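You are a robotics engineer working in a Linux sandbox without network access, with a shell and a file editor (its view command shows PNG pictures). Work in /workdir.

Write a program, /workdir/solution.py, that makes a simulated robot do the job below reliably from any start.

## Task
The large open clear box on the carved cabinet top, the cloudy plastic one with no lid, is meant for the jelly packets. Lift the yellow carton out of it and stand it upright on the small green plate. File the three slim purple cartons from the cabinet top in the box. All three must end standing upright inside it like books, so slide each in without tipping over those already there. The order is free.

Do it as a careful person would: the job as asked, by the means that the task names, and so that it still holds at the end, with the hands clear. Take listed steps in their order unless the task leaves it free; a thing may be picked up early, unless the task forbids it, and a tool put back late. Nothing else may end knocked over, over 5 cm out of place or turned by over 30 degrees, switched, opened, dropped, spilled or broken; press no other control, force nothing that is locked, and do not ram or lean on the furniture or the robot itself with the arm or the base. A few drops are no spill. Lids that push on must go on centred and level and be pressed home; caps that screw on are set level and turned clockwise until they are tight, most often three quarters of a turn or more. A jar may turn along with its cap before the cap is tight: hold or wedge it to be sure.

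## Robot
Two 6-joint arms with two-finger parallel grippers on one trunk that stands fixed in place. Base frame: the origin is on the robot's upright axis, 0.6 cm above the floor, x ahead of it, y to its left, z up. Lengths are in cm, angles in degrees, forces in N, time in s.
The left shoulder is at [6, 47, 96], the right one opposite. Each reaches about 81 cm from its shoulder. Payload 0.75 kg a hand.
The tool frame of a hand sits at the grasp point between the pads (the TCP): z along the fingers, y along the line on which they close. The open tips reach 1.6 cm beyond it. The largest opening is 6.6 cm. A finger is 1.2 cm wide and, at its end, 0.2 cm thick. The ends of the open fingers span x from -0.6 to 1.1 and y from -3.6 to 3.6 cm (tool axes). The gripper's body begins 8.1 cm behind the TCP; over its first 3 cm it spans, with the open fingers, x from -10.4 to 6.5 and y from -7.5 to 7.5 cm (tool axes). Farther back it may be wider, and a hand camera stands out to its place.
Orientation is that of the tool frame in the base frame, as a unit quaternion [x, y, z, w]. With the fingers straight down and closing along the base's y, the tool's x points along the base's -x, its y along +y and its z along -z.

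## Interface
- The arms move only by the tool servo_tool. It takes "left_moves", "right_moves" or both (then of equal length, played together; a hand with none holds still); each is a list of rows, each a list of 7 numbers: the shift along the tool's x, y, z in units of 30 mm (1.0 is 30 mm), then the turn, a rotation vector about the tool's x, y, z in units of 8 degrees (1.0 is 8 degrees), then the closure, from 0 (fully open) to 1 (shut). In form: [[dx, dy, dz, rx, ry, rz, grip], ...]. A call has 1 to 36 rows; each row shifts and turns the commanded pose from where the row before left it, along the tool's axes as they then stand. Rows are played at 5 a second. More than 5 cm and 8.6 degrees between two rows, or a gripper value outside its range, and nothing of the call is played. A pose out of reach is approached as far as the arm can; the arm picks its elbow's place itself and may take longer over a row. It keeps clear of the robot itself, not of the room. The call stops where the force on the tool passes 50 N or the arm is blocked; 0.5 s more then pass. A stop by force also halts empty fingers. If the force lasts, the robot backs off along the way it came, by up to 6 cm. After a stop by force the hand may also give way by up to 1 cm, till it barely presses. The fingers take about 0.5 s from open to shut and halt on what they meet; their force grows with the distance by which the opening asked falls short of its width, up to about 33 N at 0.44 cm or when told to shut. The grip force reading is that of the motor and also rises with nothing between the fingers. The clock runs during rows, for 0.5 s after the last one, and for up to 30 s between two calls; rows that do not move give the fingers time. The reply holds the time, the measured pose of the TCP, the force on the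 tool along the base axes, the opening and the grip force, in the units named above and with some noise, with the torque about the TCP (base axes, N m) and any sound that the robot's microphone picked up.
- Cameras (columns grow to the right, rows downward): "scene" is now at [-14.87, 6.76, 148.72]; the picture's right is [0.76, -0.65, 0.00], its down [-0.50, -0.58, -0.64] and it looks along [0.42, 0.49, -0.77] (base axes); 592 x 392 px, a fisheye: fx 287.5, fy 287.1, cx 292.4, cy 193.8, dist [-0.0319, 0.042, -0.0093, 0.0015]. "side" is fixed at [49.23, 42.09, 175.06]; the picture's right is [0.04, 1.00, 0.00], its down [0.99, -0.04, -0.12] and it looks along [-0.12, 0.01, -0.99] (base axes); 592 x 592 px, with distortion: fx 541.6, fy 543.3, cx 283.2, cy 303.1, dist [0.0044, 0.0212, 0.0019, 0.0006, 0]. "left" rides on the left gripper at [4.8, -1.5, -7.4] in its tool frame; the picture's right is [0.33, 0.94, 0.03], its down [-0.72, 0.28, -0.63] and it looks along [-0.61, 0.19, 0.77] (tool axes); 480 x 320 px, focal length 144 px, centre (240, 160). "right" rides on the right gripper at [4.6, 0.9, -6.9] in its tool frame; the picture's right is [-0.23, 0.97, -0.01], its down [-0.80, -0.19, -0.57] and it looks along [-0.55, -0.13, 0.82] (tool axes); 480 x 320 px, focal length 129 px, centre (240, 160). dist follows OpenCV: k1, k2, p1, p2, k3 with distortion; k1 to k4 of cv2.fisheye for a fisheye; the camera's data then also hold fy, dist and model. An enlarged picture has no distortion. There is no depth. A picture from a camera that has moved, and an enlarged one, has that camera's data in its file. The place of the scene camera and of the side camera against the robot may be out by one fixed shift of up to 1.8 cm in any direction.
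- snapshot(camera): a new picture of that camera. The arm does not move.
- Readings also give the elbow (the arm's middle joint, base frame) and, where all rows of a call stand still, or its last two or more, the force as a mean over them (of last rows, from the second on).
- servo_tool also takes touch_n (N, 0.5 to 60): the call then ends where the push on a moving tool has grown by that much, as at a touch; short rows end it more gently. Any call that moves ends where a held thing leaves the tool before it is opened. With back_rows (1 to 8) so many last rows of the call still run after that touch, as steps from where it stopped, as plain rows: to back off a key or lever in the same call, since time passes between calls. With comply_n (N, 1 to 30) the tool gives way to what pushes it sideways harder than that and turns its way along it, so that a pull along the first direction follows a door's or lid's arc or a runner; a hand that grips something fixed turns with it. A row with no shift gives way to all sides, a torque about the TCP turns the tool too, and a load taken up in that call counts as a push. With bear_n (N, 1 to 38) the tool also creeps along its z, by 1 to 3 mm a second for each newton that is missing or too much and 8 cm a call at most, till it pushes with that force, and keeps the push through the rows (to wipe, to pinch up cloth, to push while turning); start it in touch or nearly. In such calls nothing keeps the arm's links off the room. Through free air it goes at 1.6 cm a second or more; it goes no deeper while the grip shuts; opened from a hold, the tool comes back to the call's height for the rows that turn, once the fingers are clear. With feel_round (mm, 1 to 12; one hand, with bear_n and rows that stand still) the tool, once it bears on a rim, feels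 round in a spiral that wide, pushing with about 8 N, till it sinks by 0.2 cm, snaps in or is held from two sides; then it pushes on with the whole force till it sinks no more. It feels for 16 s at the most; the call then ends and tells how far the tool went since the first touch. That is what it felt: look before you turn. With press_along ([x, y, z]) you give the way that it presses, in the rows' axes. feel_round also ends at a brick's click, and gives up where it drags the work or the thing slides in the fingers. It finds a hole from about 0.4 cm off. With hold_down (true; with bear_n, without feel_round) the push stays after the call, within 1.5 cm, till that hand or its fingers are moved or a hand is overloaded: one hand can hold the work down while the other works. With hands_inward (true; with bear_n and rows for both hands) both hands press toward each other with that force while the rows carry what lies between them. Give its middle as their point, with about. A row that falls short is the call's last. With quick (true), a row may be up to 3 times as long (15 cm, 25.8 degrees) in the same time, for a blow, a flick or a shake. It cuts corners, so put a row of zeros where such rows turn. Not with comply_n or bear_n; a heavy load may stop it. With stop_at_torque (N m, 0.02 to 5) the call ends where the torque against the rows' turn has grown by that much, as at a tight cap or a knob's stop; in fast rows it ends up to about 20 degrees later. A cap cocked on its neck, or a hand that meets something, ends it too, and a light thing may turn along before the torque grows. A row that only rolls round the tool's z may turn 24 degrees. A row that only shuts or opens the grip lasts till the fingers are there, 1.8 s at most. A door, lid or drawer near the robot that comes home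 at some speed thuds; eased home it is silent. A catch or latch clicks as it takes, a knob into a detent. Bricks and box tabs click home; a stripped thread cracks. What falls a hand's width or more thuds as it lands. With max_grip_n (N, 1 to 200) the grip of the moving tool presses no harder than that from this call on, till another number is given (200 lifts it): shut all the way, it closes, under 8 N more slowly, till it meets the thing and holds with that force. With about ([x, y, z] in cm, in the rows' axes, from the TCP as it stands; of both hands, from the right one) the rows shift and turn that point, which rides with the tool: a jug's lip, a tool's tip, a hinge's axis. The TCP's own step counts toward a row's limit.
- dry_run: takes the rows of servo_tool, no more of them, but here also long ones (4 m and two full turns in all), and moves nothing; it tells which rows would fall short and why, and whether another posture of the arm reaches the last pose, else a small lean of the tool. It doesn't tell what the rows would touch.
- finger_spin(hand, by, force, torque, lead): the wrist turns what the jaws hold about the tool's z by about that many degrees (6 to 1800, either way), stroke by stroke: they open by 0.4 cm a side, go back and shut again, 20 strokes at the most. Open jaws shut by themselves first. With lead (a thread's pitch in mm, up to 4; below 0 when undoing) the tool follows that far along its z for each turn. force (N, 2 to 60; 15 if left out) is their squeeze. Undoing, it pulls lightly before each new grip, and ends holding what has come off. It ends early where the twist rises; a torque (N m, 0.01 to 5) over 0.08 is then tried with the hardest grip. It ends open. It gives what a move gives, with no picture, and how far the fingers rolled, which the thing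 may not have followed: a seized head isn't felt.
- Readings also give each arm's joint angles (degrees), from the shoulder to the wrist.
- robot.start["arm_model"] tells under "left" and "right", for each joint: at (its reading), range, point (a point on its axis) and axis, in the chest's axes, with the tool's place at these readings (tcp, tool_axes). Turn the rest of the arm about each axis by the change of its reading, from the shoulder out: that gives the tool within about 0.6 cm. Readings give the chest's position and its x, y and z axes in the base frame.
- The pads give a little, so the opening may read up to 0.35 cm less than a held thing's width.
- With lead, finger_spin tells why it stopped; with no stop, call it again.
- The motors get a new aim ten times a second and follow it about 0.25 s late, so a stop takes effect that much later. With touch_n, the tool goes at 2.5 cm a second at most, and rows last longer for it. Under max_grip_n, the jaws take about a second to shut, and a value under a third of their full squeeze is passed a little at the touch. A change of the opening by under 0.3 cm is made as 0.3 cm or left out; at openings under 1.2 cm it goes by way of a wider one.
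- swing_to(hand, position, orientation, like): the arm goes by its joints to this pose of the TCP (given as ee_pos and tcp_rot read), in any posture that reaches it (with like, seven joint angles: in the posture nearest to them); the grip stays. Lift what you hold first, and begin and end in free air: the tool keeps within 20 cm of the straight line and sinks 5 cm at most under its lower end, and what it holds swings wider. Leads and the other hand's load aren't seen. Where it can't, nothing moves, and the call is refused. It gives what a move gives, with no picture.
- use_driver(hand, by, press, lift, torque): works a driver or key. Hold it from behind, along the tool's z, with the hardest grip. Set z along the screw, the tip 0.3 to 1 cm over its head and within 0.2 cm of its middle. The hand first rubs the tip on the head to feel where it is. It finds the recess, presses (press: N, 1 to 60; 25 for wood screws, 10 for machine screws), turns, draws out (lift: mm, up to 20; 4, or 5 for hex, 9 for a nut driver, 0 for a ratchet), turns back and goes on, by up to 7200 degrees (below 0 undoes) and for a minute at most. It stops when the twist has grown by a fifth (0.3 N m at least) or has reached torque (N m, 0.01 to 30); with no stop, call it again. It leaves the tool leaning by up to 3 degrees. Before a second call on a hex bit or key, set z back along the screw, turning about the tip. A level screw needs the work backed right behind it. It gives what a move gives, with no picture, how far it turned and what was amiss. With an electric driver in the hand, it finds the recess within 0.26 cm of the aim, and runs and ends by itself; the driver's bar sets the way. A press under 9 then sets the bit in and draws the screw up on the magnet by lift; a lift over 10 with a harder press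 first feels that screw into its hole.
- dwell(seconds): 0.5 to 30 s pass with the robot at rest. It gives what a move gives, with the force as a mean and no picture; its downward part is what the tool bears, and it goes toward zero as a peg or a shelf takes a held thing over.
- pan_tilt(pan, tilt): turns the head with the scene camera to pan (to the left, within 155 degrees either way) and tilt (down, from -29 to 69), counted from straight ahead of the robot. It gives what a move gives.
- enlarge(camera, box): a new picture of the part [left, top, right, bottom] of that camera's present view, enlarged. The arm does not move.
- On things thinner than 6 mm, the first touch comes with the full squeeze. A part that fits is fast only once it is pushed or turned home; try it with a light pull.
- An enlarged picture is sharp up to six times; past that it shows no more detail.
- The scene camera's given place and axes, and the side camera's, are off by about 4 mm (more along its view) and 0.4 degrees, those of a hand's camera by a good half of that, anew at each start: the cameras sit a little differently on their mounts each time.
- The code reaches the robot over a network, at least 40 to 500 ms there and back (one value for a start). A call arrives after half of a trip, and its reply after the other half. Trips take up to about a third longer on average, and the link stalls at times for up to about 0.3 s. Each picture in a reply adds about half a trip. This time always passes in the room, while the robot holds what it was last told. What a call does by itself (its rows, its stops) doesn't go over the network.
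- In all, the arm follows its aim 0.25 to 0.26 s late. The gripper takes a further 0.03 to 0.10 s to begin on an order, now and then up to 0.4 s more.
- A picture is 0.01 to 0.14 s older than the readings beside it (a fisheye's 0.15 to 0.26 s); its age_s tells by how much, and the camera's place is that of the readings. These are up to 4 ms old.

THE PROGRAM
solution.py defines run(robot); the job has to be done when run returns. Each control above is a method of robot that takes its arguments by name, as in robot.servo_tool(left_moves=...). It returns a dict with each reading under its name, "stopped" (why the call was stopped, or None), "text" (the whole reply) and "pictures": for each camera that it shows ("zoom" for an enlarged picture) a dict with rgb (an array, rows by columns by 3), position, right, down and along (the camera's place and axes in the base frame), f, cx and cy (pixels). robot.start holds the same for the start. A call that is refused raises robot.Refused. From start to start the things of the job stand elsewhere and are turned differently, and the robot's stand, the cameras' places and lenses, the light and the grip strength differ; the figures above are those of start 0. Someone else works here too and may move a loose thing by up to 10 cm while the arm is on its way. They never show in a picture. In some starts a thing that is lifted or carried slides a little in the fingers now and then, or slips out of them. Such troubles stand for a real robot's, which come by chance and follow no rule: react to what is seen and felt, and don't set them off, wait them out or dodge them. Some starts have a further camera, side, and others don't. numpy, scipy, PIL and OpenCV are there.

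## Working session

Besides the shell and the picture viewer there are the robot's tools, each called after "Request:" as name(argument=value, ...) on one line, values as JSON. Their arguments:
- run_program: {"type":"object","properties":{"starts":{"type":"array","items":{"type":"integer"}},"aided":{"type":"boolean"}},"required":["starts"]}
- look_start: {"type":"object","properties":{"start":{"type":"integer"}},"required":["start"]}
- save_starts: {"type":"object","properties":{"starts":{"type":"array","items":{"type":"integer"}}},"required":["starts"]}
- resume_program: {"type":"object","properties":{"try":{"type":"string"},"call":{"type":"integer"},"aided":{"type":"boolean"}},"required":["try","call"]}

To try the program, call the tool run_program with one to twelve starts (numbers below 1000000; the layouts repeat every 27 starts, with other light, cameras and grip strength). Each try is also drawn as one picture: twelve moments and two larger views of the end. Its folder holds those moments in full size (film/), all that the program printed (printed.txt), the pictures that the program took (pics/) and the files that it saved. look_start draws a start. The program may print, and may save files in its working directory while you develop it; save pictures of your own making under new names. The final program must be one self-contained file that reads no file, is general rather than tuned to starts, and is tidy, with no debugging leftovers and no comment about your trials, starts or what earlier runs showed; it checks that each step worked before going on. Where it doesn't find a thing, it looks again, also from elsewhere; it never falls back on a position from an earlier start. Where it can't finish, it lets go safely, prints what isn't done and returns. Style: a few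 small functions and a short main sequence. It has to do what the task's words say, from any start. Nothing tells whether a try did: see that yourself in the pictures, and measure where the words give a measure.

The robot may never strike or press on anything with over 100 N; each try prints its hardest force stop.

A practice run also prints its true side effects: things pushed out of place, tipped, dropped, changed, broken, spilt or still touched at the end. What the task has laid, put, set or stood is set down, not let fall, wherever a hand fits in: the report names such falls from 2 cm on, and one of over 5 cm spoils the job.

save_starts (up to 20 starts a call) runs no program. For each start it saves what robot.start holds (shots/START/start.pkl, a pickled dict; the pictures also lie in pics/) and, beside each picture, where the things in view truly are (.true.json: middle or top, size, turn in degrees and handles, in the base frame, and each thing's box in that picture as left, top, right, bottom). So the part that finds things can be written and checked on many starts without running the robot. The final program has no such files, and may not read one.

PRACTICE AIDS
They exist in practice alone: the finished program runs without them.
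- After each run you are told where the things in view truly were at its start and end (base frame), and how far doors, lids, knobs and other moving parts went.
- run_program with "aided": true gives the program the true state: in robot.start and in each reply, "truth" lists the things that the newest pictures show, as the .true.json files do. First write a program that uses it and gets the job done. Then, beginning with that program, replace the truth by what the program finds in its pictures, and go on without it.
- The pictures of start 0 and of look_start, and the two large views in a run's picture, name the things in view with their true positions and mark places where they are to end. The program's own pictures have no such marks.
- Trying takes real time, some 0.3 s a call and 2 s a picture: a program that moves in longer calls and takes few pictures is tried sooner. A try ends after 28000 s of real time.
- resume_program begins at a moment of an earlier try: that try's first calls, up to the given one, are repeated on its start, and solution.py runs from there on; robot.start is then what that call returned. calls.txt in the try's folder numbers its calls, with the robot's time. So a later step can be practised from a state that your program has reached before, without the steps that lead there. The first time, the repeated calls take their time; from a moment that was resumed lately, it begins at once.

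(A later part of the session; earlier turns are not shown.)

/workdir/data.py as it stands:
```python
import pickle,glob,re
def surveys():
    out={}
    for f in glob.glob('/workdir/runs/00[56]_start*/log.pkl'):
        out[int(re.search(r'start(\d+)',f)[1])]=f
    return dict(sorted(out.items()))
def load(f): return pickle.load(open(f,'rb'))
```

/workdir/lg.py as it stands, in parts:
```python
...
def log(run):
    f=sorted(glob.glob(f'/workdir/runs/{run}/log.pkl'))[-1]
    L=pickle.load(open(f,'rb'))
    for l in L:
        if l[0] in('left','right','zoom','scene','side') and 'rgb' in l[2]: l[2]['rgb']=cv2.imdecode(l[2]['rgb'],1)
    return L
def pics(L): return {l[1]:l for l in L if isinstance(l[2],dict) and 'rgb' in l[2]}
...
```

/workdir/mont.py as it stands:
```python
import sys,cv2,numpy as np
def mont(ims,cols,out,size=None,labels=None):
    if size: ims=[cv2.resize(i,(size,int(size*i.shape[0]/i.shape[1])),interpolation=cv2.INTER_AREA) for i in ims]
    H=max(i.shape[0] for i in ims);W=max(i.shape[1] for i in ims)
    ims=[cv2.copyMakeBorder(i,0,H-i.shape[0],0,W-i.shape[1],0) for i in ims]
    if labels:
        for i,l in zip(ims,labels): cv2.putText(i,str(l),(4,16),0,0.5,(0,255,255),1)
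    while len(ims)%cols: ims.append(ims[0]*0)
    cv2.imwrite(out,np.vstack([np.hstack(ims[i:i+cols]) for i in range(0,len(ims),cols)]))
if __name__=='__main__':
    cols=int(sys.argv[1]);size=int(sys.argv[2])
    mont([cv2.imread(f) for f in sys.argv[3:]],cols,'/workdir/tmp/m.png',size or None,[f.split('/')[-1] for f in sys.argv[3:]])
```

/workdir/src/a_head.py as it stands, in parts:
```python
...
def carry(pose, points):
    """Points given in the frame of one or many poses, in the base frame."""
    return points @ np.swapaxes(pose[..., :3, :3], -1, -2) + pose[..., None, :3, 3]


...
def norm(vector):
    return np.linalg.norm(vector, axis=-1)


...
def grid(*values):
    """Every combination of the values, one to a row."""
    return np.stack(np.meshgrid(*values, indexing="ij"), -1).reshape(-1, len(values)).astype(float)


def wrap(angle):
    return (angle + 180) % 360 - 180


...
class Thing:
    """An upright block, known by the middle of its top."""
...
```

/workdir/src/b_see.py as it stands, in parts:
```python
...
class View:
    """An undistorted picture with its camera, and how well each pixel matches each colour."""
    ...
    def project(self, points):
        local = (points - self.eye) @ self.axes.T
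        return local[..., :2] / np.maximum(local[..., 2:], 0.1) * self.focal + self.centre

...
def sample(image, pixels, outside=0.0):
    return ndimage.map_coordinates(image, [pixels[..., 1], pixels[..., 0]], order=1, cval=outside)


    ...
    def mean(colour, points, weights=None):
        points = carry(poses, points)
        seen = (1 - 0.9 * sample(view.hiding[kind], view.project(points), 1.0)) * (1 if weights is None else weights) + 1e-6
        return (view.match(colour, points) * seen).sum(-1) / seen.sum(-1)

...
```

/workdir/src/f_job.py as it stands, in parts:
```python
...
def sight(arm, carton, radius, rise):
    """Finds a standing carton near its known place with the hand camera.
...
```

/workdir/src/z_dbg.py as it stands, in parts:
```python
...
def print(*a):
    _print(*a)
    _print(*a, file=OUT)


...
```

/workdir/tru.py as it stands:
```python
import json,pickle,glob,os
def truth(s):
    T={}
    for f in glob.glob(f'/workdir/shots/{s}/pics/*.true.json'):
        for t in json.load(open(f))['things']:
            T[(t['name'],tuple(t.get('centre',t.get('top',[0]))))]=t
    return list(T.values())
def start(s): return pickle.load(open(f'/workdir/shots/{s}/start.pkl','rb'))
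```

```bash
cd /workdir && python3 sm.py 013 | sed 's/ S#[0-9]* q[0-9.]* z[-0-9.]*//g' | cut -c1-260; sed -n 1,200p runs/013_start16/dbg.txt | grep -v "  sight\|  try" | cut -c1-230 | head -60
```

```text
== 013_start6 #34 plate[0.7, 1.4, 2.0]
 g1.12 2.3 g1.0 0.2
 yL p20 r0 c6 H4.6/20 H4.6/20 H4.6/20 hang#29 t2/2 CH9 con1.6 #34 tilt1 foot76.3
 pL p20 r0 c6 H3.0/20 H3.1/20 H2.9/21 hang#53 t3/3 con0.6 #63 tilt0 foot75.6
 pL p20 r0 c8 H2.5/20 H2.5/20 H2.5/20 hang#83 t2/2 con0.7 #93 tilt0 foot75.6
 pL p45 r-8 c16 H2.3/45 H2.5/44 H2.5/43 hang#113 t6/6 con1.0 #122 tilt0 foot75.6
== 013_start13 #68 d box[0.1, 0.6, 1.0] #163 d box[-0.6, -0.2, -2.0]
 g1.07 1.2 g0.99 1.0
 yL p10 r0 c6 H3.8/11 H4.0/10 H4.2/10 hang#29 t4/4 con0.7 #35 tilt1 foot73.5
 pL p-5 r-4 c8 H2.2/-6 H2.2/-8 H2.1/-8 hang#54 t1/1 con-0.2 #64 tilt0 foot72.7
 pR p10 r0 c17 H2.1/10 H2.0/11 H2.1/11 hang#84 t3/3 con-0.0 #91 tilt1 foot72.3
 pL p45 r0 c11 H1.9/46 H1.9/46 H1.9/46 hang#110 t2/2 con0.2 #120 tilt0 foot72.7
 pR p15 r24 c34 <#134 stopped in row 2 (right hand): the held thing left the tool;> !!Trying again: the right arm stopped in row 2 (right hand): the held thing left the tool; the commanded pose is now the measured one
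 pR p15 r28 c40 <#147 stopped in row 2 (right hand): the held thing left the tool;> !!Trying again: the right arm stopped in row 2 (right hand): the held thing left the tool; the commanded pose is now the measured one
 pL p50 r0 c16 H1.9/50(q0.0) H1.9/51 H1.9/51 hang#166 t1/3 CH24 con0.4 #176 tilt0 foot72.7
== 013_start16 #105 d box[1.0, -0.9, 1.0]
 g0.98 1.1 g1.0 0.0
 yL p10 r0 c6 H3.4/10 H-1.7/11 <#27 stopped in row 19 (left hand): the held thing left the tool;> !!Trying again: the left arm stopped in row 19 (left hand): the held thing left the tool; the commanded pose is now the measured one !!ROUND 33 [ 0.4  -0.94  0.  
 pL p10 r0 c6 H1.9/9 H1.7/7 H1.9/9 hang#48 t3/2 con0.2 #57 tilt0 foot67.3 !!ROUND 65 [ 0.35 -0.89  0.  ] [('purple', array([38.56, 53.66, 78.53]), np.float64(1.94)), ('purple', array([65.62, 30.49, 78.08]), np.float64(1.84)),  !!ROUND 67 [ 0.54 -0.6   0.  ] [(
 pL p20 r0 c8 H2.0/21 H2.1/21 H2.1/20 hang#80 t0/0 con0.2 #89 tilt0 foot67.3 !!ROUND 97 [ 0.51 -0.52  0.  ] [('purple', array([25.15, 59.81, 77.95]), np.float64(2.13)), ('purple', array([38.35, 53.24, 78.4 ]), np.float64(1.98)),  !!ROUND 99 [ 0.34 -1.12  0.  ]
 pL p5 r4 c12 H1.9/6 H2.3/5 H2.1/4 hang#112 t3/4 CH50 !!Trying again: something has been moved H1.8/8 hang#117 t4/4 con0.2 #126 tilt0 foot67.3 !!ROUND 134 [ 0.5  -0.57  0.  ] [('purple', array([38.79, 52.95, 78.42]), np.float64(1.96)), ('purple', array([34.24,
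== 013_start45 #34 plate[0.6, 0.0, 0.0]
 g1.02 0.1 g1.01 0.7
 yL p20 r0 c7 H3.6/20 H3.6/20 H3.6/20 hang#29 t1/1 con1.2 #34 tilt0 foot66.0
 pL p10 r0 c6 H2.2/11 H2.2/11 H2.1/11 hang#53 t2/2 con0.3 #63 tilt1 foot65.2
 pR p20 r0 c9 H2.3/20 H2.3/20 H2.3/20 hang#82 t1/1 CH4 con0.4 #92 tilt0 foot65.2
 pR p30 r0 c12 H2.4/30 H2.4/30 H2.4/30 hang#111 t1/1 con0.2 #121 tilt1 foot65.2
== 013_start46
 g0.93 2.4 g1.0 0.5
 yL p10 r-4 c7 H3.1/11 H3.2/12 H2.0/16 hang#29 t5/5 con-0.0 #35 tilt1 foot60.8
 pR p10 r0 c6 H2.0/10 H2.0/10 H2.0/10 hang#54 t3/3 con-0.2 #65 tilt0 foot60.2
 pR p5 r0 c6 H1.4/5 H1.5/5 H0.9/5 hang#86 t4/4 con-0.3 #96 tilt0 foot60.2
 pL p5 r0 c8 H2.4/6 H1.9/6 H1.9/6 hang#115 t3/4 con-0.2 #125 tilt1 foot60.2
== 013_start47
 g0.92 1.8 g0.99 1.3
 yL p5 r0 c6 H3.1/5 H3.1/5 H3.0/5 hang#29 t0/1 con-0.0 #36 tilt1 foot58.2
 pL p0 r-4 c7 H1.8/-1 H1.7/-1 H1.7/-1 hang#55 t5/5 con0.1 #65 tilt0 foot57.4
 pR p5 r0 c7 H1.8/6 H1.8/5 H1.6/4 hang#84 t1/1 con0.3 #95 tilt1 foot57.4
 pL p15 r-4 c8 H1.8/15 H1.8/15 H1.8/15 hang#114 t2/2 con-0.0 #124 tilt0 foot57.4
 pR p5 r0 c8 H1.9/5 H2.0/5 H1.9/5 hang#144 t1/1 con0.1 #154 tilt0 foot57.4
== 013_start49 #35 plate[0.6, -0.2, 1.0] #123 d box[-0.4, 0.4, -1.0]
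 g1.0 1.3 g1.0 0.7
 yL p25 r-4 c7 H3.0/28 H2.9/30 H2.7/31 hang#30 t6/6 con1.1 #35 tilt1 foot65.3
 pL p20 r-4 c8 H1.7/21 H1.7/21 H1.8/21 hang#55 t3/4 con-0.0 #65 tilt0 foot64.7
 pR p20 r-4 c16 H1.9/20 H1.9/20 H1.9/20 hang#84 t2/3 con0.2 #92 tilt1 foot64.3
 pL p40 r0 c14 H1.8/42 H1.8/42 H1.8/42 hang#111 t3/3 con-0.3 #123 tilt1 foot64.7
 pR p20 r0 c14 H2.1/20 H2.1/20 H2.1/20 hang#142 t5/5 con0.2 #149 tilt1 foot64.3
 pL p30 r0 c7 H1.9/31 H1.9/31 H1.9/30 hang#168 t2/2 con-0.2 #178 tilt0 foot64.7
== 013_start50
 g0.95 1.3 g1.0 0.2
 yL p20 r-4 c7 H3.8/22 H3.9/20 H3.9/20 hang#30 t2/2 con0.2 #36 tilt1 foot65.1
 pR p25 r0 c6 H1.7/26 H1.7/26 H1.7/26 hang#55 t2/2 con0.1 #66 tilt0 foot64.3
 pR p5 r0 c8 H2.1/5 H2.1/5 H2.0/5 hang#85 t2/3 con0.1 #95 tilt0 foot64.3
 pL p5 r0 c8 H2.2/6 H2.2/5 H2.3/6 hang#114 t4/3 con-0.1 #124 tilt0 foot64.3
== 013_start51 #49 d box[0.0, 0.7, 1.0] #63 d box[0.0, 0.9, 1.0] #130 d box[0.3, -2.1, 2.0]
 g0.97 2.3 g1.0 0.3
 yL p25 r-4 c7 H3.3/26 H3.2/26 H3.2/26 hang#29 t3/3 con0.1 #36 tilt3 foot64.6
 pR p10 r4 c8 H1.8/12 <#52 stopped in row 6 (right hand): the held thing left the tool;> !!Trying again: the right arm stopped in row 6 (right hand): the held thing left the tool; the commanded pose is now the measured one
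 pR p10 r4 c9 H0.7/14 H1.5/11 H1.7/13 hang#70 t4/7 CH175 !!Trying again: something has been moved H1.7/13 hang#75 t6/6 con-0.0 #86 tilt0 foot63.9
 pR p30 r0 c9 H2.0/31 H2.1/30 H1.8/32 hang#106 t2/2 con0.3 #117 tilt1 foot63.9
 pL p5 r0 c13 H1.5/6 H2.0/5 H2.0/5 hang#137 t3/3 CH289 !!Trying again: something has been moved H1.4/7 hang#142 t5/5 con-0.2 #152 tilt0 foot63.9
== 013_start52 #36 plate[0.9, -0.1, 0.0] #128 d box[-0.5, 0.7, -3.0]
 g1.05 0.8 g1.0 0.7
 yL p55 r-8 c18 H2.8/55(q0.25) H3.3/56(q0.3) H3.2/58(q0.37) hang#29 t9/10 con0.6 #36 tilt1 foot72.3
 pR p20 r0 c6 H2.2/21 H2.3/21 H2.2/21 hang#55 t1/2 con0.2 #65 tilt0 foot71.4
 pR p10 r0 c7 H2.9/10 H2.8/9 H2.7/9 hang#84 t5/5 con-0.0 #94 tilt0 foot71.4
 pL p40 r-8 c16 H1.9/40 H2.1/38 H2.2/37 hang#114 t4/4 con0.3 #124 tilt0 foot71.4
  mv #1 l 9 [ 31.74  46.98 122.01] lag [-0.26 -0.03  0.02] F [-6.2, -1.9, -10.2] 6.6 2.5 
  mv #2 r 19 [ 31.8  -47.69 121.96] lag [-0.2  -0.7  -0.03] F [-1.2, 2.2, -11.1] 6.6 7.1 
SCENE #10 pur [68.9 30.4 77.2] -2 q1.78 E[ 2.5  0.8 -0.9] 2 | pur [53.  41.4 77.2] 138 q1.67 E[ 2.2  0.9 -0.9] 0 | pur [26.8 60.3 77.2] 44 q1.66 E[ 1.2  1.3 -0.9] 1 | yel [40.4 53.7 82.9] 45 q1.70 E[ 1.7  1.1 -0.8] -1 | box [40.5 
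  mv #11 l 9 [ 28.76  47.44 102.8 ] lag [-0.19 -0.08 -0.14] F [-0.5, -2.1, 7.7] 6.6 20.3 
  SIGHT #12 [38.95 52.85 82.84] 45.52 off [-1.18 -0.99 -0.16] q 1.72 E [ 0.25  0.25 -0.91] -0.48 size [10.6  3.9 16.5]
gauge 0.98 [-0.72 -0.15 -0.84] 65.66 [ 7.6   2.85 11.35] [10.44  3.8  16.52]
  mv #13 l 7 [31.88 48.92 92.25] lag [-0.14 -0.25 -0.08] F [0.8, -1.1, 7.4] 6.6 23.8 
  SIGHT #14 [38.66 52.69 83.3 ] 45.53 off [-0.93 -0.74 -0.18] q 1.8 E [-0.04  0.09 -0.45] -0.47 size [10.6  3.9 16.5]
gauge 1.0 [-0.01  0.01 -0.  ] 66.37 [ 7.6   2.85 11.35] [10.45  3.8  16.52]
  mv #15 l 12 [ 31.81  47.08 122.1 ] lag [-0.19  0.07  0.11] F [-6.8, -0.2, -13.7] 6.6 27.9 
SCENE #16 pur [66.7 29.8 77.7] -3 q2.01 E[ 0.3  0.2 -0.5] 1 | pur [51.  40.6 77.7] 138 q1.86 E[ 0.2  0.1 -0.5] 0 | pur [25.4 59.1 77.7] 45 q1.84 E[-0.2  0.1 -0.5] 2 | yel [38.7 52.7 83.3] 45 q1.86 E[-0.   0.1 -0.4] -1 | box [38.8 
plan [[6.1]]
TRANSFER yellow [38.67 52.7  83.3 ] 45.18 left 10.0 0.0 to [ 7.93 72.58 83.75] 90.0 6.05
  mv #17 l 13 [36.16 50.29 89.26] lag [-0.3  -0.19 -0.04] F [-2.8, -1.1, 3.4] 6.6 33.9 
  SIGHT #18 [38.62 52.51 83.5 ] 45.29 off [-1.24 -1.16 -0.45] q 1.9 E [-0.08 -0.09 -0.25] -0.71 size [10.6  3.9 16.5]
  mv #19 l 3 [36.93 50.85 86.46] lag [-0.36 -0.21 -0.09] F [-6.1, -0.6, 5.7] 6.6 36.0 
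  SIGHT #20 [38.61 52.55 83.55] 45.27 off [-1.13 -1.11 -0.39] q 1.92 E [-0.09 -0.05 -0.2 ] -0.73 size [10.6  3.9 16.5]
  mv #21 l 6 [38.21 52.05 80.22] lag [-0.35 -0.3  -0.02] F [-7.2, -1.3, 6.4] 6.6 38.6 
  LOOK #22 carton [38.7, 52.6, 75.5] rel [0.74 0.03 3.53] yaw 0.4 tilt 0 foot [67.3, 83.8] hand [46.  2. 10.]
  mv #23 l 2 [38.23 52.14 80.15] lag [-0.33 -0.21 -0.09] F [-6.8, -1.4, 5.6] 3.79 41.8 
  LOOK #24 carton [38.7, 52.6, 75.5] rel [ 0.66 -0.02  3.6 ] yaw 0.15 tilt 0 foot [67.3, 83.8] hand [46.  2. 10.] HOLD [0.61 0.   3.41] 10.24 q 0.89
  mv #25 l 9 [38.52 52.22 95.05] lag [-0.04 -0.13 -0.16] F [1.3, -1.1, -11.5] 3.79 45.0 
  LOOK #26 carton [38.4, 52.2, 85.3] rel [-0.1   0.07 -1.5 ] yaw 0.25 tilt 0 foot [77.0, 93.5] hand [46.  1. 10.] HOLD [-0.17  0.   -1.74] 10.88 q 0.83
  mv #27 l 19 [ 8.11 72.19 90.19] lag [ 0.18 -0.56 -0.47] F [-0.9, 1.3, -1.5] 1.83 50.7 stopped in row 19 (left hand): the held thing left the tool; the commanded pose is now the measured one stopped in row 19 (left hand): the hel
  mv #28 l 1 [ 8.12 72.16 90.18] lag [ 0.01 -0.03 -0.01] F [0.6, -1.5, -3.0] 4.24 51.9 
  mv #29 l 6 [ 8.13 72.15 99.14] lag [ 0.02 -0.04 -0.05] F [-0.1, 2.5, -9.7] 4.24 53.9 
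Trying again: the left arm stopped in row 19 (left hand): the held thing left the tool; the commanded pose is now the measured one
  mv #30 l 18 [ 32.13  46.89 121.77] lag [ 0.13 -0.12 -0.22] F [-6.9, -1.1, -13.7] 4.24 58.4 
SCENE #31 pur [66.7 29.8 77.9] -3 q1.95 E[ 0.3  0.2 -0.3] 1 | pur [25.4 59.2 77.9] 44 q1.80 E[-0.2  0.2 -0.3] 1 | pur [51.  40.6 77.9] 138 q1.79 E[ 0.2  0.1 -0.3] 0 | box [38.8 52.8 78.5] 136 q1.60 | pla [ 7.9 72.5 68.1] 0 q1.06 E
  mv #32 l 11 [35.11 35.66 97.98] lag [-0.14  0.38 -0.52] F [0.7, 0.1, 6.5] 6.6 64.9 
ROUND 33 [ 0.4  -0.94  0.  ] [('purple', array([65.86, 30.46, 77.85]), np.float64(2.07)), ('purple', array([24.93, 60.64, 77.85]), np.float64(1.78)), ('purple', array([50.65, 41.39, 77.85]), np.float64(1.65)), ('box', array([38.6 
  mv #34 l 15 [59.13 12.84 97.25] lag [-0.05  0.38 -1.25] F [-18.9, 13.6, -3.2] 6.6 70.2 
ROUND 35 [ 0.38 -0.82  0.  ] [('purple', array([66.32, 30.63, 77.85]), np.float64(1.6))]
plan [[7.9, 6.8, 8.8], [11.6, 10.4, 11.5], [7.3, 6.1, 7.3]]
TRANSFER purple [51.03 40.59 77.85] 318.01 left 10.0 0.0 to [38.8  52.81 78.3 ] 45.8 6.1
  mv #36 l 17 [48.48 42.59 83.38] lag [-0.59  0.24 -0.47] F [15.1, -1.4, -5.0] 5.8 76.6 
  SIGHT #37 [50.79 40.84 77.55] -42.33 off [2.58 1.46 1.33] q 1.89 E [-0.01  0.34 -0.6 ] -0.33 size [ 7.7  2.9 11.3]
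  mv #38 l 4 [49.44 42.08 80.45] lag [-0.6   0.25 -0.57] F [2.3, -1.4, 5.7] 5.8 78.9 
  SIGHT #39 [50.76 40.47 78.18] -42.14 off [-1.3  -1.56  0.59] q 1.77 E [-0.04 -0.03  0.03] -0.14 size [ 7.7  2.9 11.3]
  mv #40 l 5 [50.64 41.01 76.08] lag [-0.41  0.51 -0.52] F [-13.7, 1.9, 5.7] 5.8 81.3 
  LOOK #41 carton [50.8, 40.5, 72.5] rel [ 0.47 -0.26  2.07] yaw 1.05 tilt 0 foot [66.9, 78.2] hand [-43.  -0.   8.]
  mv #42 l 2 [50.76 40.93 76.05] lag [-0.29  0.43 -0.55] F [-15.3, 0.6, 4.2] 2.83 84.6 
  LOOK #43 carton [51.1, 40.7, 72.6] rel [0.41 0.06 2.2 ] yaw -0.95 tilt 0 foot [66.9, 78.2] hand [-43.   0.   8.] HOLD [0.42 0.   1.88] 9.01 q 0.85
  mv #44 l 9 [50.82 40.79 90.88] lag [-0.23  0.29 -0.68] F [-1.0, 1.2, -10.7] 2.82 87.9 
  LOOK #45 carton [51.1, 40.5, 87.5] rel [ 0.4  -0.02  2.27] yaw -0.96 tilt 0 foot [81.8, 93.2] hand [-43.   0.   9.] HOLD [0.61 0.   1.73] 7.0 q 0.96
  mv #46 l 17 [37.99 52.42 92.4 ] lag [-0.38  0.04 -0.37] F [4.8, -1.1, 4.8] 2.82 92.8 
  LOOK #47 carton [38.2, 52.6, 88.9] rel [ 0.28 -0.02  2.15] yaw -1.54 tilt 2 foot [83.1, 94.7] hand [46.  1.  7.] HOLD [0.4  0.   1.93] 8.8 q 0.95
  hanging #48
  HANG #48 expE [-0.08  0.05 -0.26] 1.58 fitE [-0.    0.28  0.01] 0.84 tilt fit 2.6 true 2
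changed 0
  mv #49 l 2 [38.57 52.32 91.51] lag [-0.34  0.16 -0.26] F [2.9, 1.8, 7.1] 2.82 95.1 
  mv #50 l 4 [38.43 52.25 87.98] lag [-0.44  0.2  -0.29] F [2.6, 1.2, 6.5] 2.82 96.7 
  push 11.66 0.0
  mv #51 l 4 [38.46 52.2  84.5 ] lag [-0.5   0.2  -0.27] F [1.8, 0.2, 6.5] 2.82 98.3 
  push 8.18 0.0
  mv #52 l 4 [38.49 52.26 81.04] lag [-0.54  0.25 -0.23] F [3.4, 0.8, 7.3] 2.82 100.0 
  push 4.72 0.0
  mv #53 l 3 [38.48 52.28 78.26] lag [-0.59  0.33 -0.29] F [3.7, 0.4, 6.3] 2.82 101.3 
  push 1.94 0.0
  mv #54 l 2 [38.52 52.29 77.65] lag [-0.55  0.34 -0.2 ] F [3.7, 0.5, 6.6] 2.82 102.5 
```

```bash
cd /workdir && cat t3.py t4.py lg.py; ls runs | tr '\n' ' '
```

```text
from ov import *
import sys
L=log(sys.argv[1]);P=pics(L);ims=[]
W={l[1]:l[2][4] for l in L if l[0]=='hang'}
for n in map(int,sys.argv[2:]):
    v=View(P[n][2],0,W.get(n));c=v.colours;print(n,v.white)
    ims+=[v.rgb[...,::-1].astype(np.uint8).copy(),(np.dstack([c['purple']+.4*c['robot'],c['box']*.7+c['yellow'],c['wood']*.6+c['yellow']]).clip(0,1)*255).astype(np.uint8)]
mont(ims,4,'tmp/m.png',450)
from ov import *
import sys
ims=[];lab=[]
for r in sys.argv[1:]:
  L=log(r);P=pics(L)
  for h in [l for l in L if l[0]=='hold'][6:12]:
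    pose,c,grasp=h[2];c=Thing(c['kind'],c['top'],c['yaw'],c['size'])
    class A:pass
    a=A();a.pose=pose;a.grasp=grasp;a.holds=lambda c:True;v=View(P[h[1]][2]);a.look=lambda:v
    check_hold(a,c);print(h[1],-a.grasp[:3,3],tool_angles(a.grasp)[2],c.size,[t['size'] for t in P[h[1]][3] if t['name'][:5]=='jelly'][:1])
    ims.append(draw(v,c.kind,pose@np.linalg.inv(a.grasp),c.size,cmap=len(ims)%2));lab.append(str(h[1]))
mont(ims,3,'tmp/m.png',400,lab)
import pickle,cv2,numpy as np,sys,glob
from mont import mont
def log(run):
    f=sorted(glob.glob(f'/workdir/runs/{run}/log.pkl'))[-1]
    L=pickle.load(open(f,'rb'))
    for l in L:
        if l[0] in('left','right','zoom','scene','side') and 'rgb' in l[2]: l[2]['rgb']=cv2.imdecode(l[2]['rgb'],1)
    return L
def pics(L): return {l[1]:l for l in L if isinstance(l[2],dict) and 'rgb' in l[2]}
if __name__=='__main__':
    ims=[];lab=[]
    for a in sys.argv[3:]:
        if 'start' in a: P=pics(log(a));r=a
        else: ims.append(P[int(a)][2]['rgb'][...,::-1].copy());lab.append(r+' '+a)
    mont(ims,int(sys.argv[1]),'/workdir/tmp/m.png',int(sys.argv[2]) or None,lab)
003_start1 004_start25 005_start0 005_start1 005_start10 005_start11 005_start2 005_start3 005_start4 005_start5 005_start6 005_start7 005_start8 005_start9 006_start12 006_start13 006_start14 006_start16 006_start17 006_start18 006_start20 006_start21 006_start22 006_start25 006_start26 006_start43 007_start4 008_start0 008_start10 008_start21 009_start1 009_start10 009_start2 009_start21 009_start3 009_start5 010_start11 010_start12 010_start13 010_start14 010_start15 010_start16 010_start17 010_start3 010_start6 010_start7 010_start8 010_start9 011_start26 012_start13 012_start16 012_start17 012_start26 012_start8 012_start9 013_start13 013_start16 013_start45 013_start46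 013_start47 013_start49 013_start50 013_start51 013_start52 013_start6 
```

```bash
cd /workdir && grep -v "  sight\|  try" runs/013_start51/dbg.txt | awk '/#12[0-9]|#13[0-4]|TRANSFER|^plan/' | cut -c1-420; python3 lg.py 3 480 013_start51 126 128 130 45 47 49
```

```text
plan [[6.9]]
TRANSFER yellow [48.38 -0.8  78.89] -1.47 left 25.0 -4.0 to [56.51 30.22 79.34] -20.0 6.87
plan [[29.1, 11.4, 9.8], [7.5, 8.5, 23.4], [8.3, 9.9, 26.4]]
TRANSFER purple [ 54.64 -16.56  73.73] 351.67 right 10.0 4.0 to [48.37 -6.79 74.18] -1.49 8.35
plan [[29.5, 11.3, 9.5], [7.7, 8.8, 26.1], [8.6, 10.4, 29.9]]
TRANSFER purple [ 53.86 -15.82  74.11] 351.49 right 10.0 4.0 to [48.45 -6.12 74.56] -0.74 8.55
plan [[23.3, 10.4, 11.7], [6.5, 9.2, 26.2], [0.0, 10.7, 16.8]]
TRANSFER purple [ 52.87 -32.33  74.22] 315.22 right 30.0 0.0 to [47.65  0.63 74.67] 0.61 9.18
  mv #120 r 6 [46.33  0.58 81.83] lag [ 0.25 -0.26  0.49] F [4.4, 7.2, -8.3] 4.27 217.3 
  SIGHT #121 [47.93  1.06 74.25] 1.03 off [-0.22  0.53 -1.68] q 1.95 E [-0.67  1.36 -0.55] 4.03 size [ 7.6  2.9 10.8]
  mv #122 r 21 [ 31.54 -47.38 122.06] lag [-0.45 -0.39  0.05] F [-4.0, 2.0, -13.3] 4.27 222.6 
SCENE #123 pur [43.3 14.2 74. ] 20 q2.17 E[-0.6  1.5 -0.4] -2 | pur [48.   1.1 74.5] -2 q1.91 E[-0.6  1.4 -0.3] 1 | pur [47.6 -5.2 74.5] 0 q1.91 E[-0.6  1.2 -0.3] 0 | yel [57.2 30.2 80. ] -22 q1.85 E[ 0.3  2.2 -0.5] -2 | box [48.3  0.4 74.6] 91 q2.25 | pla [56.4 29.8 64.5] -0 q1.24 E[-0.6  1.8 -0.9] -22
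plan [[23.6, 10.2, 12.5], [10.8, 0.0, 9.9], [0.0, 11.2, 17.9]]
TRANSFER purple [43.3  14.23 74.01] 20.27 left 5.0 0.0 to [47.58  6.63 74.46] 0.63 12.52
  mv #124 l 18 [40.81 13.58 78.96] lag [-0.68  0.02 -1.05] F [-10.5, 11.0, 3.9] 4.82 234.6 
  SIGHT #125 [44.6  12.88 73.92] 19.51 off [-3.6   0.45  3.01] q 1.73 E [ 0.7   0.18 -0.48] -2.49 size [ 7.6  2.9 10.8]
  mv #126 l 4 [43.78 12.1  77.14] lag [-0.28 -0.33 -0.83] F [-14.6, 14.6, 3.3] 4.82 236.5 
  mv #127 l 2 [43.3  12.64 76.74] lag [-0.36 -0.13 -1.01] F [7.0, -5.8, 2.5] 4.82 237.5 
  SIGHT #128 [44.65 12.9  74.04] 19.54 off [-3.72  0.18  2.9 ] q 1.91 E [ 0.75  0.2  -0.36] -2.46 size [ 7.6  2.9 10.8]
  mv #129 l 5 [44.26 12.67 72.22] lag [-0.55 -0.29 -0.72] F [-13.8, 13.7, 7.8] 4.82 239.6 
  LOOK #130 carton [43.9, 12.7, 69.0] rel [-0.34  0.13  2.18] yaw 5.56 tilt 0 foot [63.6, 74.4] hand [16.  3.  6.]
  mv #131 l 2 [44.31 12.68 72.09] lag [-0.5  -0.28 -0.85] F [-7.4, 7.4, 6.2] 2.77 241.8 
  LOOK #132 carton [44.0, 12.5, 69.0] rel [-0.35 -0.08  2.31] yaw 5.45 tilt 3 foot [63.6, 74.5] hand [17.  3.  6.] HOLD [ 0.59 -0.    1.52] 6.2 q 0.65
  mv #133 l 9 [44.66 12.72 86.72] lag [-0.15 -0.24 -0.93] F [-1.1, 1.3, -10.4] 2.77 244.7 
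  LOOK #134 carton [44.4, 12.4, 83.7] rel [-0.34 -0.23  2.38] yaw 4.45 tilt 3 foot [78.2, 89.2] hand [17.  3.  7.] HOLD [ 0.42 -0.    2.03] 4.53 q 0.97Traceback (most recent call last):
  File "/workdir/lg.py", line 14, in <module>
    else: ims.append(P[int(a)][2]['rgb'][...,::-1].copy());lab.append(r+' '+a)
                     ~^^^^^^^^
KeyError: 126
```

View /workdir/tmp/m.png

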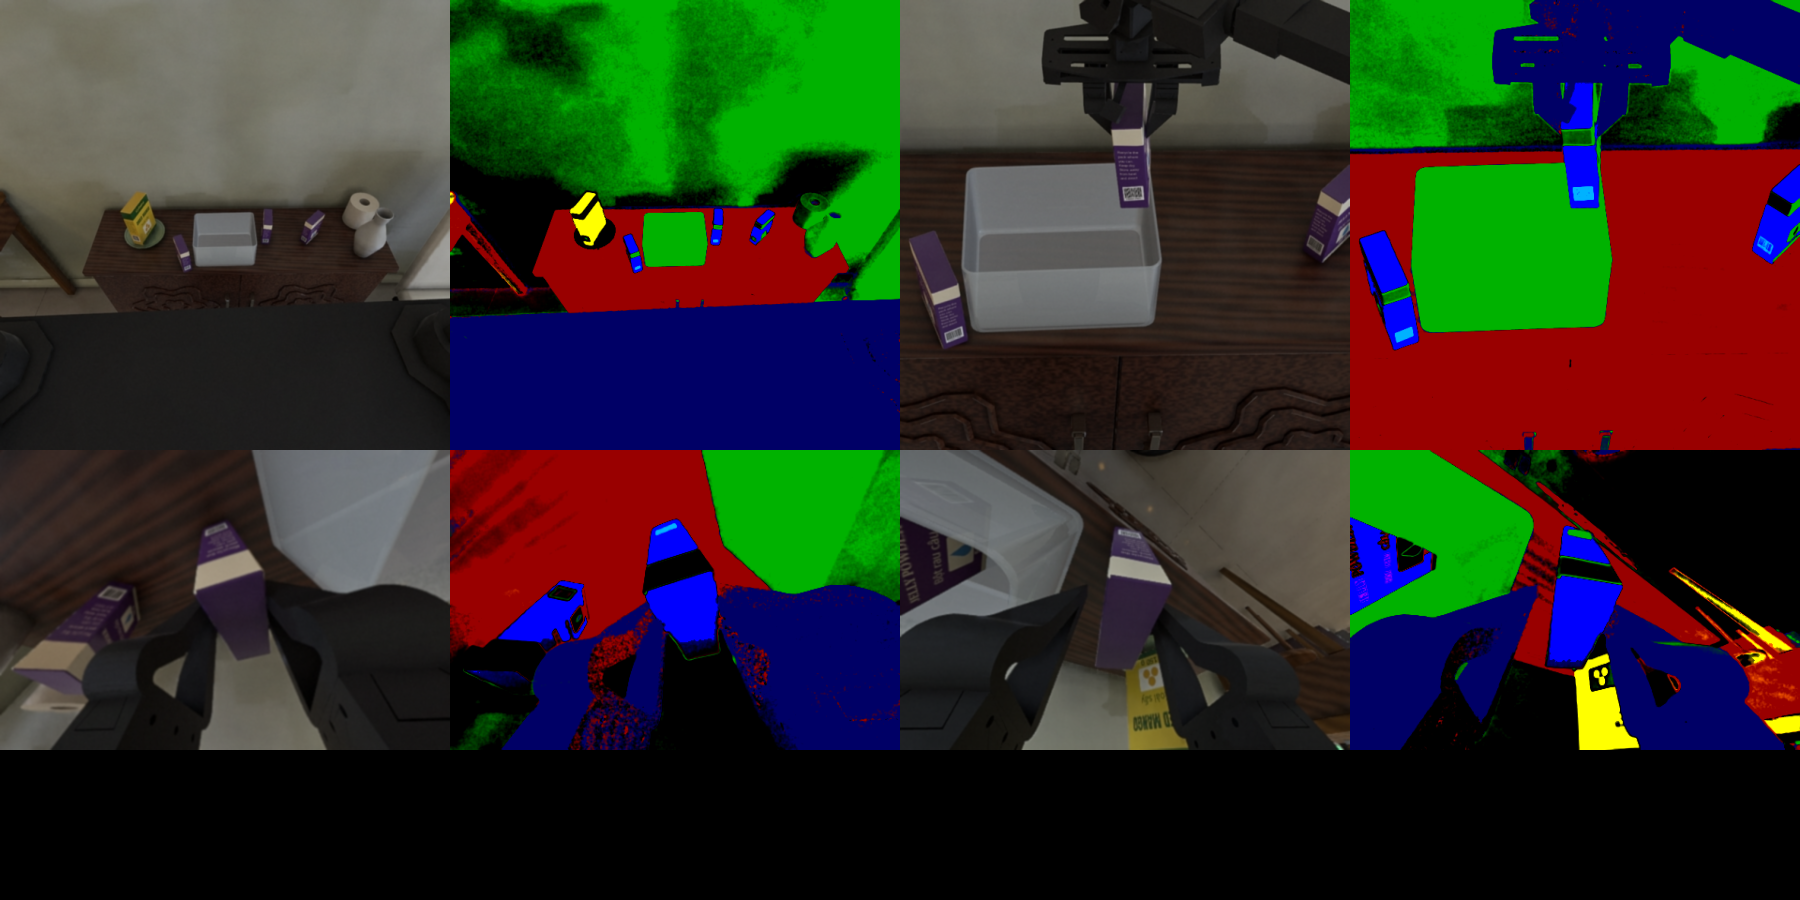

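```bash
cd /workdir && cp -r src tmp/src_013 && cat ov.py | head -30 && cat e5.py && cat > t6.py <<'E'
from ov import *
import sys,glob
rows=[]
for d in sorted(glob.glob('runs/01[0-3]_*')):
  r=d[5:]
  try: L=log(r)
  except Exception as e: continue
  P=pics(L);res={}
  for h in [l for l in L if l[0]=='hold']:
    pose,c,grasp=h[2]
    if c['kind']!='purple' or h[1] not in P: continue
    v=View(P[h[1]][2]);size=c['size']
    pts=carry(pose@np.linalg.inv(grasp),grid([-.3,0,.3,.42],[-.15,0,.15],[0])*size)
    px=v.project(pts);rgb=np.stack([sample(v.rgb[...,k],px) for k in range(3)],-1);l=np.log(rgb+4)
    t=np.stack([l.mean(1),l[:,0]-l[:,1],l[:,2]-l[:,1]],1)-v.white
    res.setdefault(P[h[1]][0],[]).append(np.r_[np.median(t.reshape(4,3,3),1)[[0,2]].ravel(),v.white])
  for k,a in res.items():
    a=np.array(a);i=a[:,5].argmin();print(r,k,len(a),a[i].round(2))
E
python3 t6.py
```

```text
exec(''.join(open(f'/workdir/src/{n}.py').read() for n in('a_head','b_see','c_room','d_arm','e_plan','f_job')))
from lg import *
np.set_printoptions(precision=2,suppress=True,linewidth=200)
dbg=dbg_scene=dbg_sight=dbg_hang=dbg_look=dbg_log=dbg_move=lambda *a,**k:None
def draw(view,kind,pose,size,out=400,cmap=False,reach=0.25,also=None):
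    c=view.project(carry(pose,grid([-.5,.5],[-.5,.5],[0,-1])*size))
    c=np.clip(c,-50,650)
    mid=(c.min(0)+c.max(0))/2;r=np.ptp(c,axis=0).max()*0.65;k=out/2/r
    src=np.dstack([view.colours[kind],view.colours[BANDS.get(kind,'wall')]*.6,view.colours['robot']*.6])*255 if cmap else np.clip(view.rgb*1.5,0,255)
    im=cv2.warpAffine(src[...,::-1].astype(np.uint8),np.array([[k,0,out/2-k*mid[0]],[0,k,out/2-k*mid[1]]]),(out,out))
    P=lambda p:tuple(((p-mid)*k+out/2).round().astype(int).tolist())
    if also is not None:
        for p in view.project(carry(also,edges(kind,size,carry(np.linalg.inv(also),view.eye[None])[0])*size).mean(1)): cv2.circle(im,P(p),1,(255,255,0),-1)
    st=carry(pose,edges(kind,size,carry(np.linalg.inv(pose),view.eye[None])[0])*size)
    b,o,f,h=trace(view,kind,st,reach)
    for p,ff,hh in zip(view.project(st.mean(1)),f,h): cv2.circle(im,P(p),1,(0,255,0) if ff else (255,128,0) if hh else (0,0,255),-1)
    return im
import sys
exec(''.join(open(f'src/{n}.py').read() for n in('a_head','b_see','c_room','d_arm','e_plan','f_job')))
from data import *
from tru import truth,start
import time
np.set_printoptions(precision=1,suppress=True,linewidth=200)
dbg=dbg_scene=lambda *a:None
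class Rb: pass
for s,f in surveys().items():
    if sys.argv[1:] and str(s) not in sys.argv[1:]:continue
    L=load(f);l=[l for l in L if l[0]=='wide'][0];T=truth(s%27)
    rb=Rb();rb.start=start(s%27);sc=Scene(rb)
    g=lambda n:[t for t in T if t['name'].startswith(n) and len(t['size'])==3]
    j=g('jelly')[0];sc.level=j['foot_top_z'][0];k=np.array(j['size'])[[0,0,2]]/USUAL['purple'][[0,0,2]]
    sc.sizes={a:b*k for a,b in USUAL.items()};sc.enlarge=lambda:View(l[2],sc.shift);t0=time.time();sc.survey();t1=time.time()
    sc.rescale(1,np.append(g('dried')[0]['centre'][:2]-sc.the('yellow').top[:2],0));sc.survey()
    out=[f'{s} {sc.missing()} '];tm=0
    for i in range(10):
        c=sc.astray()
        if not c:break
        t0=time.time()
        try:t=plan(sc,sc.every(c[0].kind))
        except Trouble as e: out.append(str(e));break
        tm=max(tm,time.time()-t0)
        th=[x for x in sc.without() if x.top is t.carton.top][0]
        th.top=t.stand[:3,3].copy();th.yaw=bearing(t.stand[:3,0])
        w='B%+.0f'%(wrap(2*(th.yaw-sc.the('box').yaw-90))/2) if sc.boxed(th.top) else 'P' if sc.the('plate').beside(th.top)<0 else 'R(%.0f,%.0f)'%tuple(th.top[:2])
        out.append(f'{th.kind[0]}{t.arm.side[0].upper()} p{t.pitch:.0f} r{t.roll:.0f} {w} c{t.cost-6:.1f}')
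    print(' | '.join(out),f'{tm:.1f}s')
010_start11 left 3 [-0.91  0.19  0.31 -0.7   0.14  0.15  4.73 -0.03 -0.07]
010_start11 right 6 [-0.47  0.04  0.12 -0.18  0.02  0.01  4.77 -0.09 -0.11]
010_start12 right 9 [-1.12  0.22  0.46 -0.77  0.08  0.21  4.84  0.04 -0.09]
010_start13 left 3 [-0.84  0.39  0.74 -1.    0.21  0.42  4.84  0.09 -0.07]
010_start13 right 9 [-0.86  0.02 -0.   -0.78  0.03 -0.08  4.91  0.1  -0.04]
010_start14 right 6 [-0.85  0.18  0.37 -0.09  0.02 -0.01  4.82  0.05 -0.06]
010_start14 left 3 [-0.57  0.05  0.04 -0.33  0.06  0.05  4.62  0.03 -0.01]
010_start15 right 6 [-1.07  0.22  0.39 -0.82  0.11  0.22  4.85  0.   -0.09]
010_start15 left 3 [-1.05  0.26  0.36 -0.77  0.17  0.15  4.82  0.02  0.05]
010_start16 left 9 [-1.05  0.23  0.39 -0.67  0.13  0.21  4.66  0.06 -0.11]
010_start17 left 1 [-0.83  0.39  0.61 -0.83  0.18  0.34  4.56  0.01 -0.1 ]
010_start3 left 9 [-0.92  0.16  0.2  -0.56  0.12  0.09  4.77 -0.07 -0.01]
010_start6 left 9 [-1.    0.16  0.2  -0.55  0.1   0.08  4.7  -0.04 -0.08]
010_start7 left 6 [-0.55  0.1   0.01 -0.37  0.12  0.02  4.7  -0.1  -0.04]
010_start7 right 6 [-0.55  0.13 -0.02 -0.37  0.12 -0.03  4.85  0.03  0.11]
012_start13 left 6 [-0.47  0.07  0.16 -0.65  0.08  0.04  4.99  0.07 -0.05]
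012_start13 right 3 [-0.95  0.24  0.58 -0.72  0.11  0.19  4.88  0.11 -0.06]
012_start17 left 9 [-0.99  0.09  0.22 -0.63  0.06  0.15  4.75  0.02 -0.14]
012_start17 right 3 [-1.17  0.27  0.56 -1.02  0.15  0.32  4.75 -0.04 -0.15]
012_start26 right 9 [-0.74  0.03 -0.02 -0.77  0.06 -0.09  4.84 -0.02 -0.16]
012_start8 right 6 [-0.88  0.14  0.33 -0.05  0.02  0.03  4.78 -0.07 -0.07]
012_start8 left 6 [-1.06  0.26  0.5  -0.86  0.12  0.19  4.62  0.04 -0.11]
012_start9 right 6 [-1.2   0.19  0.36 -0.79  0.09  0.2   4.92 -0.01 -0.09]
012_start9 left 3 [-1.11  0.19  0.41 -0.83  0.12  0.2   4.83 -0.   -0.18]
013_start13 left 9 [-1.04  0.1  -0.22 -0.93  0.13 -0.21  4.93  0.07 -0.05]
013_start13 right 3 [-1.08  0.23  0.49 -0.83  0.1   0.22  4.86  0.09 -0.04]
013_start16 left 10 [-0.96  0.17  0.29 -0.6   0.11  0.18  4.68  0.06 -0.12]
013_start45 left 3 [-1.14  0.23  0.46 -0.84  0.09  0.17  4.65  0.   -0.  ]
013_start45 right 6 [-0.61  0.01  0.03 -0.34  0.01  0.03  5.02  0.04 -0.14]
013_start46 right 6 [-0.99  0.33  0.56 -0.82  0.16  0.26  4.83  0.04 -0.04]
013_start46 left 3 [-1.2   0.41  0.66 -1.05  0.19  0.31  4.8   0.04 -0.06]
013_start47 left 6 [-1.17  0.17  0.25 -0.86  0.13  0.15  4.61  0.02 -0.  ]
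013_start47 right 6 [-1.01  0.33  0.64 -0.95  0.16  0.36  4.93  0.02 -0.08]
013_start49 left 9 [-1.24  0.12 -0.09 -1.17  0.1  -0.13  5.07  0.01 -0.1 ]
013_start49 right 6 [-1.18  0.16  0.35 -0.74  0.11  0.23  4.95  0.02 -0.05]
013_start50 right 6 [-0.86  0.12  0.21 -0.52  0.08  0.08  4.93  0.12 -0.04]
013_start50 left 3 [-1.14  0.36  0.61 -1.12  0.21  0.32  5.12  0.03 -0.15]
013_start51 right 8 [-0.39  0.07  0.13  0.02  0.    0.01  4.78  0.02 -0.11]
013_start51 left 4 [-0.96  0.31  0.52 -0.79  0.12  0.2   4.63 -0.02 -0.08]
013_start52 right 6 [-0.97  0.13  0.26 -0.65  0.07  0.12  4.8  -0.02 -0.13]
013_start52 left 3 [ 0.01  0.   -0.   -0.01 -0.   -0.    4.86  0.06 -0.08]
013_start6 left 9 [-0.06 -0.    0.   -0.08 -0.   -0.01  4.78 -0.02 -0.11]
```

```bash
cd /workdir && cat > t7.py <<'E'
from ov import *
import ov,sys,glob
from multiprocessing import Pool
def one(d):
  r=d[5:];L=log(r);P=pics(L);out=[]
  for h in [l for l in L if l[0]=='sight']:
    pose,c,rad,rise=h[2]
    if c['kind']!='purple' or h[1] not in P: continue
    c=Thing(c['kind'],c['top'],c['yaw'],c['size'])
    class A:pass
    a=A();a.pose=pose;v=View(P[h[1]][2]);a.look=lambda:v
    Q=[];ov.dbg_sight=lambda s,o,q:Q.append(q)
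    T=[t for t in P[h[1]][3] if t['name'][:5]=='jelly']
    if not T: continue
    t=min(T,key=lambda t:norm(np.array(t['centre'])[:2]-c.top[:2]))
    if t.get('tilt',0)>5: continue
    try: s,o=sight(a,c,rad,rise)
    except Trouble: out.append((r,h[1],0,9,9,9));continue
    e=s.top-np.array(t['centre'])-[0,0,t['size'][2]/2]
    out.append((r,h[1],Q[0],norm(e[:2]),abs(e[2]),abs(wrap(2*(s.yaw-t['yaw']))/2)))
  return out
R=sum(Pool(2).map(one,sorted(glob.glob('runs/01[2-3]_*'))),[])
a=np.array([x[2:] for x in R]);print(len(a),np.percentile(a,[1,10,50,90,99],axis=0))
for x in sorted(R,key=lambda x:x[2])[:8]:print(x[:2],np.array(x[2:]))
E
time python3 t7.py
```

```text
173 [[1.31 0.1  0.01 0.02]
 [1.63 0.19 0.04 0.18]
 [1.87 0.56 0.27 0.78]
 [1.97 1.09 0.58 2.45]
 [1.99 1.48 0.83 4.15]]
('013_start13', 180) [1.19 0.53 0.71 0.79]
('012_start26', 136) [1.25 0.44 0.13 1.25]
('013_start13', 153) [1.34 1.34 0.2  0.68]
('012_start13', 164) [1.39 1.31 0.02 0.82]
('012_start13', 167) [1.4  1.46 0.11 0.89]
('012_start13', 173) [1.41 1.26 0.11 0.04]
('012_start13', 176) [1.44 1.28 0.04 0.14]
('013_start13', 157) [1.48 1.37 0.18 0.64]
real	0m22.529s
user	0m41.424s
sys	0m0.403s
```

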